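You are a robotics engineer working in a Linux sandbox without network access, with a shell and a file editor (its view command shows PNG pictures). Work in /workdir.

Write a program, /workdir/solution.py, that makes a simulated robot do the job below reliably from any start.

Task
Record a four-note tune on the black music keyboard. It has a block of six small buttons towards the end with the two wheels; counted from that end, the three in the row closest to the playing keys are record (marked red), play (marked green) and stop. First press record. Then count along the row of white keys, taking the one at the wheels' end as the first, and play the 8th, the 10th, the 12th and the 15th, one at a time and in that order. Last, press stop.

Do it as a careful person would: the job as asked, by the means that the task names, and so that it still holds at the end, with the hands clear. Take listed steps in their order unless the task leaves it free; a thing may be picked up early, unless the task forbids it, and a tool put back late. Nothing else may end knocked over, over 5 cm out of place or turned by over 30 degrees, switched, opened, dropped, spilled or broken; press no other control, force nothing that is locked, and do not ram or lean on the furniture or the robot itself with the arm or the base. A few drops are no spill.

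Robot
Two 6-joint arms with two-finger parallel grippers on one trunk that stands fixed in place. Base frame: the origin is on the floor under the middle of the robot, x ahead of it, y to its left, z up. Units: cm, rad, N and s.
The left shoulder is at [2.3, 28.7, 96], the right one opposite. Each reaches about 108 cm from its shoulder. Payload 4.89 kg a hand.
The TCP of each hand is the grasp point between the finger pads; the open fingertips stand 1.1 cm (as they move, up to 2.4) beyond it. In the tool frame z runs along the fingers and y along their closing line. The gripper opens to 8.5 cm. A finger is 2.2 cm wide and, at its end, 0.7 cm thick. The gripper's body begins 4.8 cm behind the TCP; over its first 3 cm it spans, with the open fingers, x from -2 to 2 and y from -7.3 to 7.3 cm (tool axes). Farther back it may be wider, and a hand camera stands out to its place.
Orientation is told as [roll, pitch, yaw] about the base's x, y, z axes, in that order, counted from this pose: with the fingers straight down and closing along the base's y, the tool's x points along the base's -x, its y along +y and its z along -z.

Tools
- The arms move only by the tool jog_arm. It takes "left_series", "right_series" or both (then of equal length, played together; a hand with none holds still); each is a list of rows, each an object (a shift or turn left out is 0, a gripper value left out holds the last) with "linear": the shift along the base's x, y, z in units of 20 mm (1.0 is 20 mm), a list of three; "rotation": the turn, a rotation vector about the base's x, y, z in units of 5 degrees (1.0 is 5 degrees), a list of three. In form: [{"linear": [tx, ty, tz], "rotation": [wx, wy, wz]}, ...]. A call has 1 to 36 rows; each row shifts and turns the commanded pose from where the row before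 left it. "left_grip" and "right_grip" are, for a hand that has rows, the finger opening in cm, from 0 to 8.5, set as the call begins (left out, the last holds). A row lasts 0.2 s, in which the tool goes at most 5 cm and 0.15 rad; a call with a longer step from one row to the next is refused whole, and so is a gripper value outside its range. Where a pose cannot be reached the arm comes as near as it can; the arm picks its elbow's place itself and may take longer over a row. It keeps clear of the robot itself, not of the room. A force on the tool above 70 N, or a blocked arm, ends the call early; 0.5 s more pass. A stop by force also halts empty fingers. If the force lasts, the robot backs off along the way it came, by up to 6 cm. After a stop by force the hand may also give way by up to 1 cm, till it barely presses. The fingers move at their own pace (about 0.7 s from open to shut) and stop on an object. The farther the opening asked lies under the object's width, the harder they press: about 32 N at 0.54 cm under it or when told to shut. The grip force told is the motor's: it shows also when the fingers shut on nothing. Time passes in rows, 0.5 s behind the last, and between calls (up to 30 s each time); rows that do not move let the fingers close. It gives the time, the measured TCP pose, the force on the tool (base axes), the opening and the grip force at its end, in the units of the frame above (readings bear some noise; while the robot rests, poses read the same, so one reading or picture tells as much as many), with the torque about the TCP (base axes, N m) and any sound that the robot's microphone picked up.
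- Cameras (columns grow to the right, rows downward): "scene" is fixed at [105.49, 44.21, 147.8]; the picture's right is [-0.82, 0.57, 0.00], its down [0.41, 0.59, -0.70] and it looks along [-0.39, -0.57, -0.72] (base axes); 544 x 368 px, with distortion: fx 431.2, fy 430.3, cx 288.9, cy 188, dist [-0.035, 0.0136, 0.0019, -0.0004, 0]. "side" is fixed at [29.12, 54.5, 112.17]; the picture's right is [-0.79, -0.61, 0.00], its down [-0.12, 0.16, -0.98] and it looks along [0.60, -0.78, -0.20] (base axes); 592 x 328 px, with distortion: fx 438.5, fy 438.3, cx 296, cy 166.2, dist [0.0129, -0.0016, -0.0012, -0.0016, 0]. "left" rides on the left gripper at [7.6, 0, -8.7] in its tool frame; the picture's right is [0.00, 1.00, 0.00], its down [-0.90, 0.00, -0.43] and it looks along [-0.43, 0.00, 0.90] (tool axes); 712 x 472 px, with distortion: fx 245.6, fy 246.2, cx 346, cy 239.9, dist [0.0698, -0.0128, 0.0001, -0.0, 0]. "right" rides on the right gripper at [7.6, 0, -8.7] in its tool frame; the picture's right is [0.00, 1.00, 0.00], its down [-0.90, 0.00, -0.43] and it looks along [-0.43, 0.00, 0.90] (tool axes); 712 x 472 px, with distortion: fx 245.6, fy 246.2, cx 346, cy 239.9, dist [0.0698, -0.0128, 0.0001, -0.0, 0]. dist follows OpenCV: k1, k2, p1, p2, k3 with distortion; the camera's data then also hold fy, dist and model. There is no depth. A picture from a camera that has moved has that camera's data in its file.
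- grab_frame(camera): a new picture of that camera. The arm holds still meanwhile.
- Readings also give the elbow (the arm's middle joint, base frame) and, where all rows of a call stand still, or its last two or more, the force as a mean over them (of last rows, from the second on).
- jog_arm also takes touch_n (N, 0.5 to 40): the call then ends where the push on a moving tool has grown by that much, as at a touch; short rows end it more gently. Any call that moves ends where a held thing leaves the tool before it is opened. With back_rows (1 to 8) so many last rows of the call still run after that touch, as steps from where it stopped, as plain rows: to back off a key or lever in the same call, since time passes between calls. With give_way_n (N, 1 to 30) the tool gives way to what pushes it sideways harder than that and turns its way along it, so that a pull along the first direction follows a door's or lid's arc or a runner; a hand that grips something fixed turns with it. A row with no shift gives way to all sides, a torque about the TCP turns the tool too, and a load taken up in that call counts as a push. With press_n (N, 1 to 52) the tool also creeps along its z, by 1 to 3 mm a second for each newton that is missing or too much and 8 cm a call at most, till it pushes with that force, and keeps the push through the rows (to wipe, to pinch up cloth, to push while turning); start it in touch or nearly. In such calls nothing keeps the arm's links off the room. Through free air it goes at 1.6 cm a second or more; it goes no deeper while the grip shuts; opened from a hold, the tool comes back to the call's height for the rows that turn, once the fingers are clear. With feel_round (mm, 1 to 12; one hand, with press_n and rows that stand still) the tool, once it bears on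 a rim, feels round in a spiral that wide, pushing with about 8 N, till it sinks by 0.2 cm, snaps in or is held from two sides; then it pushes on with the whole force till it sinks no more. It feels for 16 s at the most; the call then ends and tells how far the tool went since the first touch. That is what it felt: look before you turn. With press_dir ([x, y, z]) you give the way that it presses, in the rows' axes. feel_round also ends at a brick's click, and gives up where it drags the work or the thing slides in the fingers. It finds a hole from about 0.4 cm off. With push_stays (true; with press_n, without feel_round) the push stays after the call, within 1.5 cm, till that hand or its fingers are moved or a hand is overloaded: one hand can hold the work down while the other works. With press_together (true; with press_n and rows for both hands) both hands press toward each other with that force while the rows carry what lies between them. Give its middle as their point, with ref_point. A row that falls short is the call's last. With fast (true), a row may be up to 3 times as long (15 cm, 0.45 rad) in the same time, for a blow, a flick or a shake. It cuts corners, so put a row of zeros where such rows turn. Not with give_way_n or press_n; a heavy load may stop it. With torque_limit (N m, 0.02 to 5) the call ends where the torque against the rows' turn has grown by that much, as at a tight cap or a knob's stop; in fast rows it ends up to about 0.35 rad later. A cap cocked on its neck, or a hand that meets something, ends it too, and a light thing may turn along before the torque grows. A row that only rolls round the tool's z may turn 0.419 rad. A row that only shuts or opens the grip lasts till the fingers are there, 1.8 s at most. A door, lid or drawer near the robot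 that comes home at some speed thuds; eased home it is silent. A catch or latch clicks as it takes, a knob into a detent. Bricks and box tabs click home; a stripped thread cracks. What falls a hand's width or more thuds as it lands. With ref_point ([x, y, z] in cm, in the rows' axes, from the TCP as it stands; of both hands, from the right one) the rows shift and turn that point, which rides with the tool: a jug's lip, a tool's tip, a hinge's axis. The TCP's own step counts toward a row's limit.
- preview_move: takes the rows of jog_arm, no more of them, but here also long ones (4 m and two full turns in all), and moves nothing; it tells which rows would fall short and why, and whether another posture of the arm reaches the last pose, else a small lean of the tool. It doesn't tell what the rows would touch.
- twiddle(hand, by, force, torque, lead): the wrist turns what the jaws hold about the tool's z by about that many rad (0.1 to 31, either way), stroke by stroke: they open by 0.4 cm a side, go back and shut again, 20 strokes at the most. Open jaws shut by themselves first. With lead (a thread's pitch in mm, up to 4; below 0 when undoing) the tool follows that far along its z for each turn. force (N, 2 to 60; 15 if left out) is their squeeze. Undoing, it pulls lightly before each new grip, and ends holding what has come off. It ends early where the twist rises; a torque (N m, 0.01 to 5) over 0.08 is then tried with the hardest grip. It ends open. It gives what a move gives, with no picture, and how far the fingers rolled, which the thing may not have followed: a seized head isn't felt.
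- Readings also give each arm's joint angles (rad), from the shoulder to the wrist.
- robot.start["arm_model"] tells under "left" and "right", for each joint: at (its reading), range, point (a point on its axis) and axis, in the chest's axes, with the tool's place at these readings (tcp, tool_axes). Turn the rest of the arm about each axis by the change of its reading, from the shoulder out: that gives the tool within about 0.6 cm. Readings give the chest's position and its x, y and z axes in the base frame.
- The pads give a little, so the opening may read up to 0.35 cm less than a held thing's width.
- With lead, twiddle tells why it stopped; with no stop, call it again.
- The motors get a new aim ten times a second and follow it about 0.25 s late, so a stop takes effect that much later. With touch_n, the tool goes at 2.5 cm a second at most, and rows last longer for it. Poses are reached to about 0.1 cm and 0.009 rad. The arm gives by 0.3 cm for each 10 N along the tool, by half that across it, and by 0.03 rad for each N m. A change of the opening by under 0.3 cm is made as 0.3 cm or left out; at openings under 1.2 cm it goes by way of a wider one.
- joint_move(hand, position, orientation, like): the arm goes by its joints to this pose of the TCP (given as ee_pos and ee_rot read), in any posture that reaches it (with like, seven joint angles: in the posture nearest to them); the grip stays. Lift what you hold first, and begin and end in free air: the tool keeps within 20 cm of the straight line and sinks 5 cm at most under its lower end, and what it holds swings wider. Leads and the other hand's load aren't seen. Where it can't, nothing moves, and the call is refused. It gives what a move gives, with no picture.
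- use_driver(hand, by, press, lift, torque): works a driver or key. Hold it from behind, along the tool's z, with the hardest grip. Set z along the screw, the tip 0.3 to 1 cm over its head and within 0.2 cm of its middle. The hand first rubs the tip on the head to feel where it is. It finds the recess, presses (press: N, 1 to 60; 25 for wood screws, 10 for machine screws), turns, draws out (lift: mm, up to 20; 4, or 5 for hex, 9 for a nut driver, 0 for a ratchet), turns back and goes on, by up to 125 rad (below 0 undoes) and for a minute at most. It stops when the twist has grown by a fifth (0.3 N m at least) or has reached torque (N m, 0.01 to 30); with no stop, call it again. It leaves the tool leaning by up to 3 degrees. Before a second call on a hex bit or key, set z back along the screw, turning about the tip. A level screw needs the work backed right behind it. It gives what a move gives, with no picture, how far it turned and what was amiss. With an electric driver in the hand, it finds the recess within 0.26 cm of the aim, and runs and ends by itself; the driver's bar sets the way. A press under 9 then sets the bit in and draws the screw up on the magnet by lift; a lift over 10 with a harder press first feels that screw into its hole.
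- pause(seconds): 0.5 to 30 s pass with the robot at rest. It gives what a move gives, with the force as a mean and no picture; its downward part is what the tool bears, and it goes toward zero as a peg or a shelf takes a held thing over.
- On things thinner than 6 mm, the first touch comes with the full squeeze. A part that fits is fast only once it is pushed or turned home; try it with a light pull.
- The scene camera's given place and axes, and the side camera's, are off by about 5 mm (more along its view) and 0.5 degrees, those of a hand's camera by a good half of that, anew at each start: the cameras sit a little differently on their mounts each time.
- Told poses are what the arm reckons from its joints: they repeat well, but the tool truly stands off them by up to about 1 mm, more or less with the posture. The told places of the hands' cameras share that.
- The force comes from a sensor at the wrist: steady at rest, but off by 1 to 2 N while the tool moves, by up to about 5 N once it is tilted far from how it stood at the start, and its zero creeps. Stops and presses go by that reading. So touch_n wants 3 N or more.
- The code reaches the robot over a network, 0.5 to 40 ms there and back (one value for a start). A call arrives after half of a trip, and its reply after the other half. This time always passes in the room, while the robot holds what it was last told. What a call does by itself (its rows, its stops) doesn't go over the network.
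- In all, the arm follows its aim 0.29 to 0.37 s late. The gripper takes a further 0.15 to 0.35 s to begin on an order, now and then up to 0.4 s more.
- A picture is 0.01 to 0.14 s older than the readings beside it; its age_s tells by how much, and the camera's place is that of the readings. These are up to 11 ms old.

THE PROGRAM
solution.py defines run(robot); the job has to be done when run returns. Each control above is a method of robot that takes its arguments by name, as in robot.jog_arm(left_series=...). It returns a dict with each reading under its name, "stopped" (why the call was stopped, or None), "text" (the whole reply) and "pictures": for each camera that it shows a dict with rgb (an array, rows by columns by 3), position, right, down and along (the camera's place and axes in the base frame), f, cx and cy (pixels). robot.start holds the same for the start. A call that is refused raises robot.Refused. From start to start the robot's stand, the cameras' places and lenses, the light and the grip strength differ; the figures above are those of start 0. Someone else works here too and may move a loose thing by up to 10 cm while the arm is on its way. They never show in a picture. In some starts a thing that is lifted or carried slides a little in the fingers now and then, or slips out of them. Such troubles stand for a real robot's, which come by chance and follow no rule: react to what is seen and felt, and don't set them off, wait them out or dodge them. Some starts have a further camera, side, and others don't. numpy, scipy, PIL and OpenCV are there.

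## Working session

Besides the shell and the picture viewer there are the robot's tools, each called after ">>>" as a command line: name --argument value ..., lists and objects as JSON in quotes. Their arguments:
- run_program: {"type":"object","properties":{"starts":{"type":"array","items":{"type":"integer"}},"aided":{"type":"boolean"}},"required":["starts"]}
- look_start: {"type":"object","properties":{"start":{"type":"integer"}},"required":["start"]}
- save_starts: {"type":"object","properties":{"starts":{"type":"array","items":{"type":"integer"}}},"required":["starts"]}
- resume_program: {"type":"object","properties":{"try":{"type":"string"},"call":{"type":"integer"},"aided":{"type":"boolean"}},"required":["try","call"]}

Start 0 reads:
clock: 0.0
left_ee_pos: [54.0, 14.9, 102.52]
left_ee_rot: [0.0, 0.0, 0.0]
left_wrist_force: [0.0, 0.0, 0.0]
left_wrist_torque: [0.0, 0.0, 0.0]
left_opening: 8.51
left_grasp_force: 0.1
left_joint angles: [0.267, 0.141, 0.0, 1.724, 1.864, 1.571, 0.269]
left_elbow: [11.58, 39.69, 138.1]
right_ee_pos: [52.24, -20.23, 105.15]
right_ee_rot: [0.0, 0.0, 0.0]
right_wrist_force: [0.0, 0.0, 0.0]
right_wrist_torque: [0.0, 0.0, 0.0]
right_opening: 8.51
right_grasp_force: 0.2
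right_joint angles: [0.175, 0.028, 0.0, 1.777, 1.806, 1.571, 0.175]
right_elbow: [7.11, -41.09, 138.51]
chest position: [-0.02, 0.02, 95.98]
chest axes: [[1.0, -0.0002, 0.0], [0.0002, 1.0, 0.0], [0.0, 0.0, 1.0]]
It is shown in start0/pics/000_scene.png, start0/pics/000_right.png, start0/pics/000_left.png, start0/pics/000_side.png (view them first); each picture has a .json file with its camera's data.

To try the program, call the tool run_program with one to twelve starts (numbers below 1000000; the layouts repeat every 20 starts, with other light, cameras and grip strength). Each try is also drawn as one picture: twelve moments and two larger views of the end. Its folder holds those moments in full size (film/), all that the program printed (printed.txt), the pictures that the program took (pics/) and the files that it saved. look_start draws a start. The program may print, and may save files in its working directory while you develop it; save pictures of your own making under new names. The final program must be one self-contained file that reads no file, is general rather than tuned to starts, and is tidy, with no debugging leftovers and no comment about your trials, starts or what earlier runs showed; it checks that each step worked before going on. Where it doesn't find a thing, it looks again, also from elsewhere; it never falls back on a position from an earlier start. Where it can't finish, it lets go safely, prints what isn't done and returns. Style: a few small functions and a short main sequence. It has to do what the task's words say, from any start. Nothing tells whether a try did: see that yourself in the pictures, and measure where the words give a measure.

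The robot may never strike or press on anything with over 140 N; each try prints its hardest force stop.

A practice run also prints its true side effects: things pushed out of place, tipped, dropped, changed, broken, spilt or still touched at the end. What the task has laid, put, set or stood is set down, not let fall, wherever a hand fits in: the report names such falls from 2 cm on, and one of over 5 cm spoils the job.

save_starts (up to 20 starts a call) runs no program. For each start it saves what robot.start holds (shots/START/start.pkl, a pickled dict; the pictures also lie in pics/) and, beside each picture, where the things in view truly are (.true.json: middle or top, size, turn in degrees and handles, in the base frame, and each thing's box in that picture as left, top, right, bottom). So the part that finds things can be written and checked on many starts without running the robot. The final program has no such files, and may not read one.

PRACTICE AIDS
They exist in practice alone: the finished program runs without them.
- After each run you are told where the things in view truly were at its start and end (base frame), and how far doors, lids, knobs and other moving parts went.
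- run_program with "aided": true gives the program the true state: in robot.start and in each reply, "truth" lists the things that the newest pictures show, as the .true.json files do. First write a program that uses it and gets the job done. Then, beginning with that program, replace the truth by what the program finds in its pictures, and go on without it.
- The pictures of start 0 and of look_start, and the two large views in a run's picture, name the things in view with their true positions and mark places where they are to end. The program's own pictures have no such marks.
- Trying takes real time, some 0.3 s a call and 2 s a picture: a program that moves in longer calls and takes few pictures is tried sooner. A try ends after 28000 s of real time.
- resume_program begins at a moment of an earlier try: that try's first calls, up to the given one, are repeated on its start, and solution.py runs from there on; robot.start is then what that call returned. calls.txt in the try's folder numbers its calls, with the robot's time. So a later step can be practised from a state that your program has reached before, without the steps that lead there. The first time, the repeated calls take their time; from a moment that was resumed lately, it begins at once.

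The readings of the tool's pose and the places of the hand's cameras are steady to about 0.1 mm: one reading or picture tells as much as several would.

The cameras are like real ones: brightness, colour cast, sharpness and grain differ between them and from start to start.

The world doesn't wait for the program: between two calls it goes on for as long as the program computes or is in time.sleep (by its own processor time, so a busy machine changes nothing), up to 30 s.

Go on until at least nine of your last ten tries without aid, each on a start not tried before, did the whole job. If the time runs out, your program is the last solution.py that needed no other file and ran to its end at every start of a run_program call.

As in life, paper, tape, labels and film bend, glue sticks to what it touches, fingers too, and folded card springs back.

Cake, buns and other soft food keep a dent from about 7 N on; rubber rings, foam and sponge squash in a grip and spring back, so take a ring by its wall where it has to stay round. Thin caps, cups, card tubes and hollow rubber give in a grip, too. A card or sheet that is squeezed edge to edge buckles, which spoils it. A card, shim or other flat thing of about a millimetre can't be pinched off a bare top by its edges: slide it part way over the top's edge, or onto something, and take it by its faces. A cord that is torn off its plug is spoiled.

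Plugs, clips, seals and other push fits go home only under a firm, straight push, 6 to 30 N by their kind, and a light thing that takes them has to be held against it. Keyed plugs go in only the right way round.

```bash
cd /workdir; ls -laR . | head -50; cat start0/pics/*.json
```

```text
.:
total 16
drwxr-xr-x  4 agent agent 4096 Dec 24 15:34 .
drwxr-xr-x 22 root  root  4096 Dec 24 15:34 ..
drwxr-xr-x  2 agent agent 4096 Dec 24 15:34 pics
drwxr-xr-x  3 agent agent 4096 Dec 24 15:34 start0

./pics:
total 8
drwxr-xr-x 2 agent agent 4096 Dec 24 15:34 .
drwxr-xr-x 4 agent agent 4096 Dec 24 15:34 ..

./start0:
total 12
drwxr-xr-x 3 agent agent 4096 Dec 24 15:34 .
drwxr-xr-x 4 agent agent 4096 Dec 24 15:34 ..
drwxr-xr-x 2 agent agent 4096 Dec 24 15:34 pics

./start0/pics:
total 1564
drwxr-xr-x 2 agent agent   4096 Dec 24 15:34 .
drwxr-xr-x 3 agent agent   4096 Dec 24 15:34 ..
-rw-r--r-- 1 agent agent    270 Jan  1  1970 000_left.json
-rw-r--r-- 1 agent agent 382440 Jan  1  1970 000_left.png
-rw-r--r-- 1 agent agent    271 Jan  1  1970 000_right.json
-rw-r--r-- 1 agent agent 525207 Jan  1  1970 000_right.png
-rw-r--r-- 1 agent agent    274 Jan  1  1970 000_scene.json
-rw-r--r-- 1 agent agent 350784 Jan  1  1970 000_scene.png
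-rw-r--r-- 1 agent agent    275 Jan  1  1970 000_side.json
-rw-r--r-- 1 agent agent 310308 Jan  1  1970 000_side.png
{"position": [46.43, 14.91, 111.19], "right": [-0.0005, 1.0, -0.002], "down": [0.9024, 0.0013, 0.4308], "along": [0.4308, -0.0016, -0.9024], "f": 245.6, "cx": 346.0, "cy": 239.9, "fy": 246.2, "dist": [0.0698, -0.0128, 0.0001, -0.0, 0], "model": "radial", "age_s": 0.042}{"position": [44.65, -20.28, 113.75], "right": [-0.0002, 1.0, -0.0017], "down": [0.9023, 0.0009, 0.4311], "along": [0.4311, -0.0015, -0.9023], "f": 245.6, "cx": 346.0, "cy": 239.9, "fy": 246.2, "dist": [0.0698, -0.0128, 0.0001, -0.0, 0], "model": "radial", "age_s": 0.02}{"position": [105.49, 44.21, 147.8], "right": [-0.8247, 0.5655, 0.0], "down": [0.4062, 0.5923, -0.6958], "along": [-0.3935, -0.5739, -0.7182], "f": 431.2, "cx": 288.9, "cy": 188.0, "fy": 430.3, "dist": [-0.035, 0.0136, 0.0019, -0.0004, 0], "model": "radial", "age_s": 0.066}{"position": [29.12, 54.5, 112.17], "right": [-0.7925, -0.6099, 0.0], "down": [-0.1216, 0.158, -0.9799], "along": [0.5977, -0.7765, -0.1994], "f": 438.5, "cx": 296.0, "cy": 166.2, "fy": 438.3, "dist": [0.0129, -0.0016, -0.0012, -0.0016, 0], "model": "radial", "age_s": 0.079}
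```

View /workdir/start0/pics/000_scene.png

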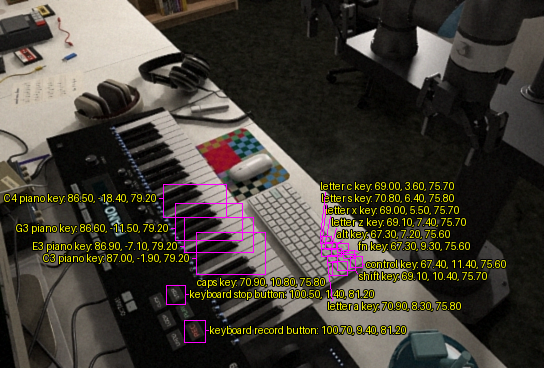

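View /workdir/start0/pics/000_right.png

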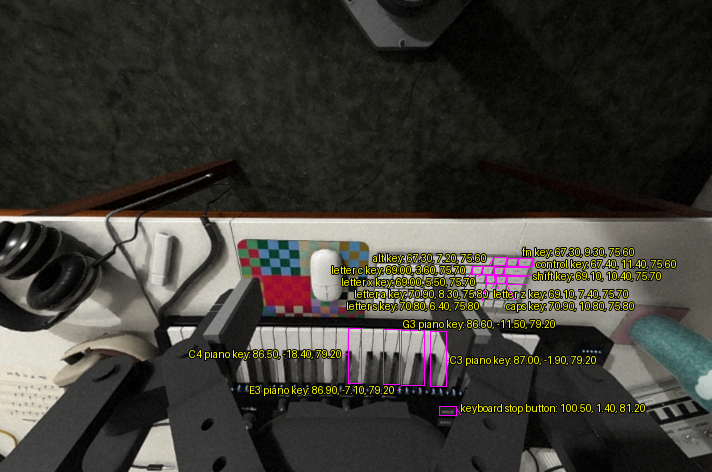

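View /workdir/start0/pics/000_left.png

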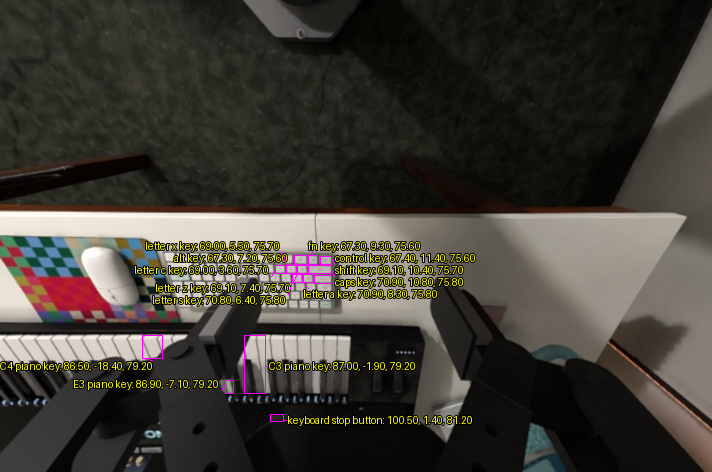

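View /workdir/start0/pics/000_side.png

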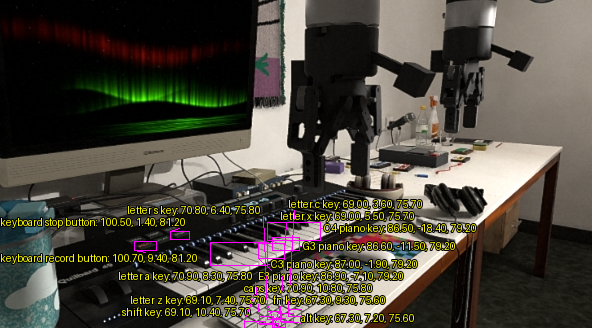

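>>> save_starts --starts '[0,1,2,3,4,5,6,7,8,9,10,11,12,13,14,15,16,17,18,19]'

```text
shots/0: start.pkl, pics/000_scene.true.json, pics/000_right.true.json, pics/000_left.true.json, pics/000_side.true.json
shots/1: start.pkl, pics/000_scene.true.json, pics/000_right.true.json, pics/000_left.true.json, pics/000_side.true.json
shots/2: start.pkl, pics/000_scene.true.json, pics/000_right.true.json, pics/000_left.true.json, pics/000_side.true.json
shots/3: start.pkl, pics/000_scene.true.json, pics/000_right.true.json, pics/000_left.true.json, pics/000_side.true.json
shots/4: start.pkl, pics/000_scene.true.json, pics/000_right.true.json, pics/000_left.true.json, pics/000_side.true.json
shots/5: start.pkl, pics/000_scene.true.json, pics/000_right.true.json, pics/000_left.true.json, pics/000_side.true.json
shots/6: start.pkl, pics/000_scene.true.json, pics/000_right.true.json, pics/000_left.true.json, pics/000_side.true.json
shots/7: start.pkl, pics/000_scene.true.json, pics/000_right.true.json, pics/000_left.true.json, pics/000_side.true.json
shots/8: start.pkl, pics/000_scene.true.json, pics/000_right.true.json, pics/000_left.true.json, pics/000_side.true.json
shots/9: start.pkl, pics/000_scene.true.json, pics/000_right.true.json, pics/000_left.true.json, pics/000_side.true.json
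shots/10: start.pkl, pics/000_scene.true.json, pics/000_right.true.json, pics/000_left.true.json, pics/000_side.true.json
shots/11: start.pkl, pics/000_scene.true.json, pics/000_right.true.json, pics/000_left.true.json, pics/000_side.true.json
shots/12: start.pkl, pics/000_scene.true.json, pics/000_right.true.json, pics/000_left.true.json, pics/000_side.true.json
shots/13: start.pkl, pics/000_scene.true.json, pics/000_right.true.json, pics/000_left.true.json, pics/000_side.true.json
shots/14: start.pkl, pics/000_scene.true.json, pics/000_right.true.json, pics/000_left.true.json, pics/000_side.true.json
shots/15: start.pkl, pics/000_scene.true.json, pics/000_right.true.json, pics/000_left.true.json, pics/000_side.true.json
shots/16: start.pkl, pics/000_scene.true.json, pics/000_right.true.json, pics/000_left.true.json, pics/000_side.true.json
shots/17: start.pkl, pics/000_scene.true.json, pics/000_right.true.json, pics/000_left.true.json, pics/000_side.true.json
shots/18: start.pkl, pics/000_scene.true.json, pics/000_right.true.json, pics/000_left.true.json, pics/000_side.true.json
shots/19: start.pkl, pics/000_scene.true.json, pics/000_right.true.json, pics/000_left.true.json, pics/000_side.true.json
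```

```bash
cd /workdir; ls shots/0 shots/0/pics; cat shots/0/pics/000_scene.true.json; python3 -c "
import pickle,pprint
s=pickle.load(open('shots/0/start.pkl','rb'))
for k,v in s.items():
    if k=='pictures':
        for c,p in v.items(): print(c,{a:(b.shape if a=='rgb' else b) for a,b in p.items()})
    else: print(k,v)
"; nproc; python3 -c "import cv2,scipy,numpy;print(cv2.__version__,scipy.__version__,numpy.__version__)"
```

```text
shots/0:
pics
start.pkl

shots/0/pics:
000_left.json
000_left.png
000_left.true.json
000_right.json
000_right.png
000_right.true.json
000_scene.json
000_scene.png
000_scene.true.json
000_side.json
000_side.png
000_side.true.json
{"time_s": 0.0, "things": [{"name": "keyboard record button", "centre": [100.7, 9.4, 81.2], "handles": [[100.7, 9.4, 81.4]], "moves": "slides", "axis": [0.08, 0.0, -1.0], "now": -0.0, "shut_open": [0.0, 0.2], "box": [184, 320, 205, 342]}, {"name": "C3 piano key", "centre": [87.0, -1.9, 79.2], "handles": [[82.9, -2.0, 79.6]], "moves": "turns", "axis": [-0.03, -1.0, 0.0], "pivot": [100.9, -2.5, 79.0], "now": -0.0, "shut_open": [0.0, 3.0], "box": [196, 232, 265, 274]}, {"name": "E3 piano key", "centre": [86.9, -7.1, 79.2], "handles": [[82.8, -6.7, 79.6]], "moves": "turns", "axis": [-0.03, -1.0, 0.0], "pivot": [100.8, -7.2, 79.0], "now": -0.0, "shut_open": [0.0, 3.0], "box": [184, 217, 253, 252]}, {"name": "G3 piano key", "centre": [86.6, -11.5, 79.2], "handles": [[82.7, -11.4, 79.6]], "moves": "turns", "axis": [-0.03, -1.0, 0.0], "pivot": [100.7, -11.9, 79.0], "now": -0.0, "shut_open": [0.0, 3.0], "box": [175, 203, 242, 240]}, {"name": "C4 piano key", "centre": [86.5, -18.4, 79.2], "handles": [[82.5, -18.5, 79.6]], "moves": "turns", "axis": [-0.03, -1.0, 0.0], "pivot": [100.5, -19.0, 79.0], "now": -0.0, "shut_open":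 [0.0, 3.0], "box": [163, 184, 226, 217]}, {"name": "keyboard stop button", "centre": [100.5, 1.4, 81.2], "handles": [[100.5, 1.4, 81.4]], "moves": "slides", "axis": [0.08, 0.0, -1.0], "now": -0.0, "shut_open": [0.0, 0.2], "box": [166, 285, 185, 304]}, {"name": "control key", "centre": [67.4, 11.4, 75.6], "handles": [[67.4, 11.4, 75.7]], "moves": "slides", "axis": [0.05, 0.0, -1.0], "now": -0.0, "shut_open": [0.0, 0.1], "box": [350, 256, 362, 267]}, {"name": "fn key", "centre": [67.3, 9.3, 75.6], "handles": [[67.3, 9.3, 75.7]], "moves": "slides", "axis": [0.05, 0.0, -1.0], "now": -0.0, "shut_open": [0.0, 0.1], "box": [343, 250, 354, 258]}, {"name": "alt key", "centre": [67.3, 7.2, 75.6], "handles": [[67.3, 7.2, 75.7]], "moves": "slides", "axis": [0.05, 0.0, -1.0], "now": -0.0, "shut_open": [0.0, 0.1], "box": [337, 243, 348, 252]}, {"name": "shift key", "centre": [69.1, 10.4, 75.7], "handles": [[69.1, 10.4, 75.8]], "moves": "slides", "axis": [0.05, 0.0, -1.0], "now": -0.0, "shut_open": [0.0, 0.1], "box": [337, 254, 355, 270]}, {"name": "letter z key", "centre": [69.1, 7.4, 75.7], "handles": [[69.1, 7.4, 75.8]], "moves": "slides", "axis": [0.05, 0.0, -1.0], "now": -0.0, "shut_open": [0.0, 0.1], "box": [331, 248, 341, 256]}, {"name": "caps key", "centre": [70.9, 10.8, 75.8], "handles": [[70.9, 10.8, 75.9]], "moves": "slides", "axis": [0.05, 0.0, -1.0], "now": -0.0, "shut_open": [0.0, 0.1], "box": [332, 261, 347, 275]}, {"name": "letter x key", "centre": [69.0, 5.5, 75.7], "handles": [[69.0, 5.5, 75.8]], "moves": "slides", "axis": [0.05, 0.0, -1.0], "now": -0.0, "shut_open": [0.0, 0.1], "box": [325, 242, 336, 249]}, {"name": "letter a key", "centre": [70.9, 8.3, 75.8], "handles": [[70.9, 8.3, 75.9]], "moves": "slides", "axis": [0.05, 0.0, -1.0], "now": -0.0, "shut_open": [0.0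, 0.1], "box": [327, 255, 337, 262]}, {"name": "letter s key", "centre": [70.8, 6.4, 75.8], "handles": [[70.8, 6.4, 75.9]], "moves": "slides", "axis": [0.05, 0.0, -1.0], "now": -0.0, "shut_open": [0.0, 0.1], "box": [321, 248, 331, 256]}, {"name": "letter c key", "centre": [69.0, 3.6, 75.7], "handles": [[69.0, 3.6, 75.8]], "moves": "slides", "axis": [0.05, 0.0, -1.0], "now": -0.0, "shut_open": [0.0, 0.1], "box": [320, 236, 331, 243]}]}stopped None
text clock: 0.0
left_ee_pos: [54.0, 14.9, 102.52]
left_ee_rot: [0.0, 0.0, 0.0]
left_wrist_force: [0.0, 0.0, 0.0]
left_wrist_torque: [0.0, 0.0, 0.0]
left_opening: 8.51
left_grasp_force: 0.1
left_joint angles: [0.267, 0.141, 0.0, 1.724, 1.864, 1.571, 0.269]
left_elbow: [11.58, 39.69, 138.1]
right_ee_pos: [52.24, -20.23, 105.15]
right_ee_rot: [0.0, 0.0, 0.0]
right_wrist_force: [0.0, 0.0, 0.0]
right_wrist_torque: [0.0, 0.0, 0.0]
right_opening: 8.51
right_grasp_force: 0.2
right_joint angles: [0.175, 0.028, 0.0, 1.777, 1.806, 1.571, 0.175]
right_elbow: [7.11, -41.09, 138.51]
chest position: [-0.02, 0.02, 95.98]
chest axes: [[1.0, -0.0002, 0.0], [0.0002, 1.0, 0.0], [0.0, 0.0, 1.0]]
clock 0.0
left_ee_pos [54.0, 14.9, 102.52]
left_ee_rot [0.0, 0.0, 0.0]
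left_wrist_force [0.0, 0.0, 0.0]
left_wrist_torque [0.0, 0.0, 0.0]
left_opening 8.51
left_grasp_force 0.1
left_joint angles [0.267, 0.141, 0.0, 1.724, 1.864, 1.571, 0.269]
left_elbow [11.58, 39.69, 138.1]
right_ee_pos [52.24, -20.23, 105.15]
right_ee_rot [0.0, 0.0, 0.0]
right_wrist_force [0.0, 0.0, 0.0]
right_wrist_torque [0.0, 0.0, 0.0]
right_opening 8.51
right_grasp_force 0.2
right_joint angles [0.175, 0.028, 0.0, 1.777, 1.806, 1.571, 0.175]
right_elbow [7.11, -41.09, 138.51]
chest position [-0.02, 0.02, 95.98]
chest axes [[1.0, -0.0002, 0.0], [0.0002, 1.0, 0.0], [0.0, 0.0, 1.0]]
scene {'position': array([105.49,  44.21, 147.8 ]), 'right': array([-0.8247,  0.5655,  0.    ]), 'down': array([ 0.4062,  0.5923, -0.6958]), 'along': array([-0.3935, -0.5739, -0.7182]), 'f': 431.2, 'cx': 288.9, 'cy': 188.0, 'fy': 430.3, 'dist': array([-0.035 ,  0.0136,  0.0019, -0.0004,  0.    ]), 'model': 'radial', 'age_s': 0.066, 'rgb': (368, 544, 3)}
right {'position': array([ 44.65, -20.28, 113.75]), 'right': array([-2.0e-04,  1.0e+00, -1.7e-03]), 'down': array([9.023e-01, 9.000e-04, 4.311e-01]), 'along': array([ 0.4311, -0.0015, -0.9023]), 'f': 245.6, 'cx': 346.0, 'cy': 239.9, 'fy': 246.2, 'dist': array([ 0.0698, -0.0128,  0.0001, -0.    ,  0.    ]), 'model': 'radial', 'age_s': 0.02, 'rgb': (472, 712, 3)}
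left {'position': array([ 46.43,  14.91, 111.19]), 'right': array([-5.e-04,  1.e+00, -2.e-03]), 'down': array([0.9024, 0.0013, 0.4308]), 'along': array([ 0.4308, -0.0016, -0.9024]), 'f': 245.6, 'cx': 346.0, 'cy': 239.9, 'fy': 246.2, 'dist': array([ 0.0698, -0.0128,  0.0001, -0.    ,  0.    ]), 'model': 'radial', 'age_s': 0.042, 'rgb': (472, 712, 3)}
side {'position': array([ 29.12,  54.5 , 112.17]), 'right': array([-0.7925, -0.6099,  0.    ]), 'down': array([-0.1216,  0.158 , -0.9799]), 'along': array([ 0.5977, -0.7765, -0.1994]), 'f': 438.5, 'cx': 296.0, 'cy': 166.2, 'fy': 438.3, 'dist': array([ 0.0129, -0.0016, -0.0012, -0.0016,  0.    ]), 'model': 'radial', 'age_s': 0.079, 'rgb': (328, 592, 3)}
arm_model {'left': {'at': [0.26791, 0.1405, 0.0, 1.72386, 1.86419, 1.57045, 0.26826], 'range': [[-2.96706, 2.96706], [-1.65806, 1.95477], [0.0, 0.0], [0.03491, 2.86234], [-1.15192, 4.76475], [-2.96706, 2.96706], [-3.05433, 3.05433]], 'point': [[6.0, 42.0, 0.0], [2.35, 28.69, 0.0], [2.35, 28.69, 0.0], [11.56, 39.75, 42.08], [47.74, 29.82, 30.74], [44.38, 17.57, 30.74], [54.02, 14.92, 20.74]], 'axis': [[0.0, 0.0, -1.0], [0.2647, 0.9643, 0.0], [0.0, 0.0, 0.0], [0.2647, 0.9643, 0.0], [-0.2647, -0.9643, 0.0], [0.9643, -0.2647, -0.0002], [0.0002, 0.0002, 1.0]], 'slides': [False, False, False, False, False, False, False], 'tcp': [54.02, 14.92, 6.53], 'tool_axes': [[-1.0, -0.0004, 0.0002], [-0.0004, 1.0, -0.0002], [-0.0002, -0.0002, -1.0]]}, 'right': {'at': [0.17471, 0.02862, 0.0, 1.77727, 1.80607, 1.57045, 0.17471], 'range': [[-2.96706, 2.96706], [-1.65806, 1.95477], [0.0, 0.0], [0.03491, 2.86234], [-1.15192, 4.76475], [-2.96706, 2.96706], [-3.05433, 3.05433]], 'point': [[6.0, -42.0, 0.0], [3.6, -28.41, 0.0], [3.6, -28.41, 0.0], [7.08, -41.1, 42.48], [44.62, -34.48, 33.35], [42.41, -21.97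, 33.35], [52.26, -20.23, 23.35]], 'axis': [[0.0, 0.0, 1.0], [-0.1738, 0.9848, 0.0], [0.0, 0.0, 0.0], [-0.1738, 0.9848, 0.0], [0.1738, -0.9848, 0.0], [-0.9848, -0.1738, -0.0002], [0.0002, 0.0003, -1.0]], 'slides': [False, False, False, False, False, False, False], 'tcp': [52.26, -20.22, 9.15], 'tool_axes': [[-1.0, 0.0001, -0.0002], [0.0001, 1.0, 0.0003], [0.0002, 0.0003, -1.0]]}}
2
4.12.0 1.16.1 2.3.5
```

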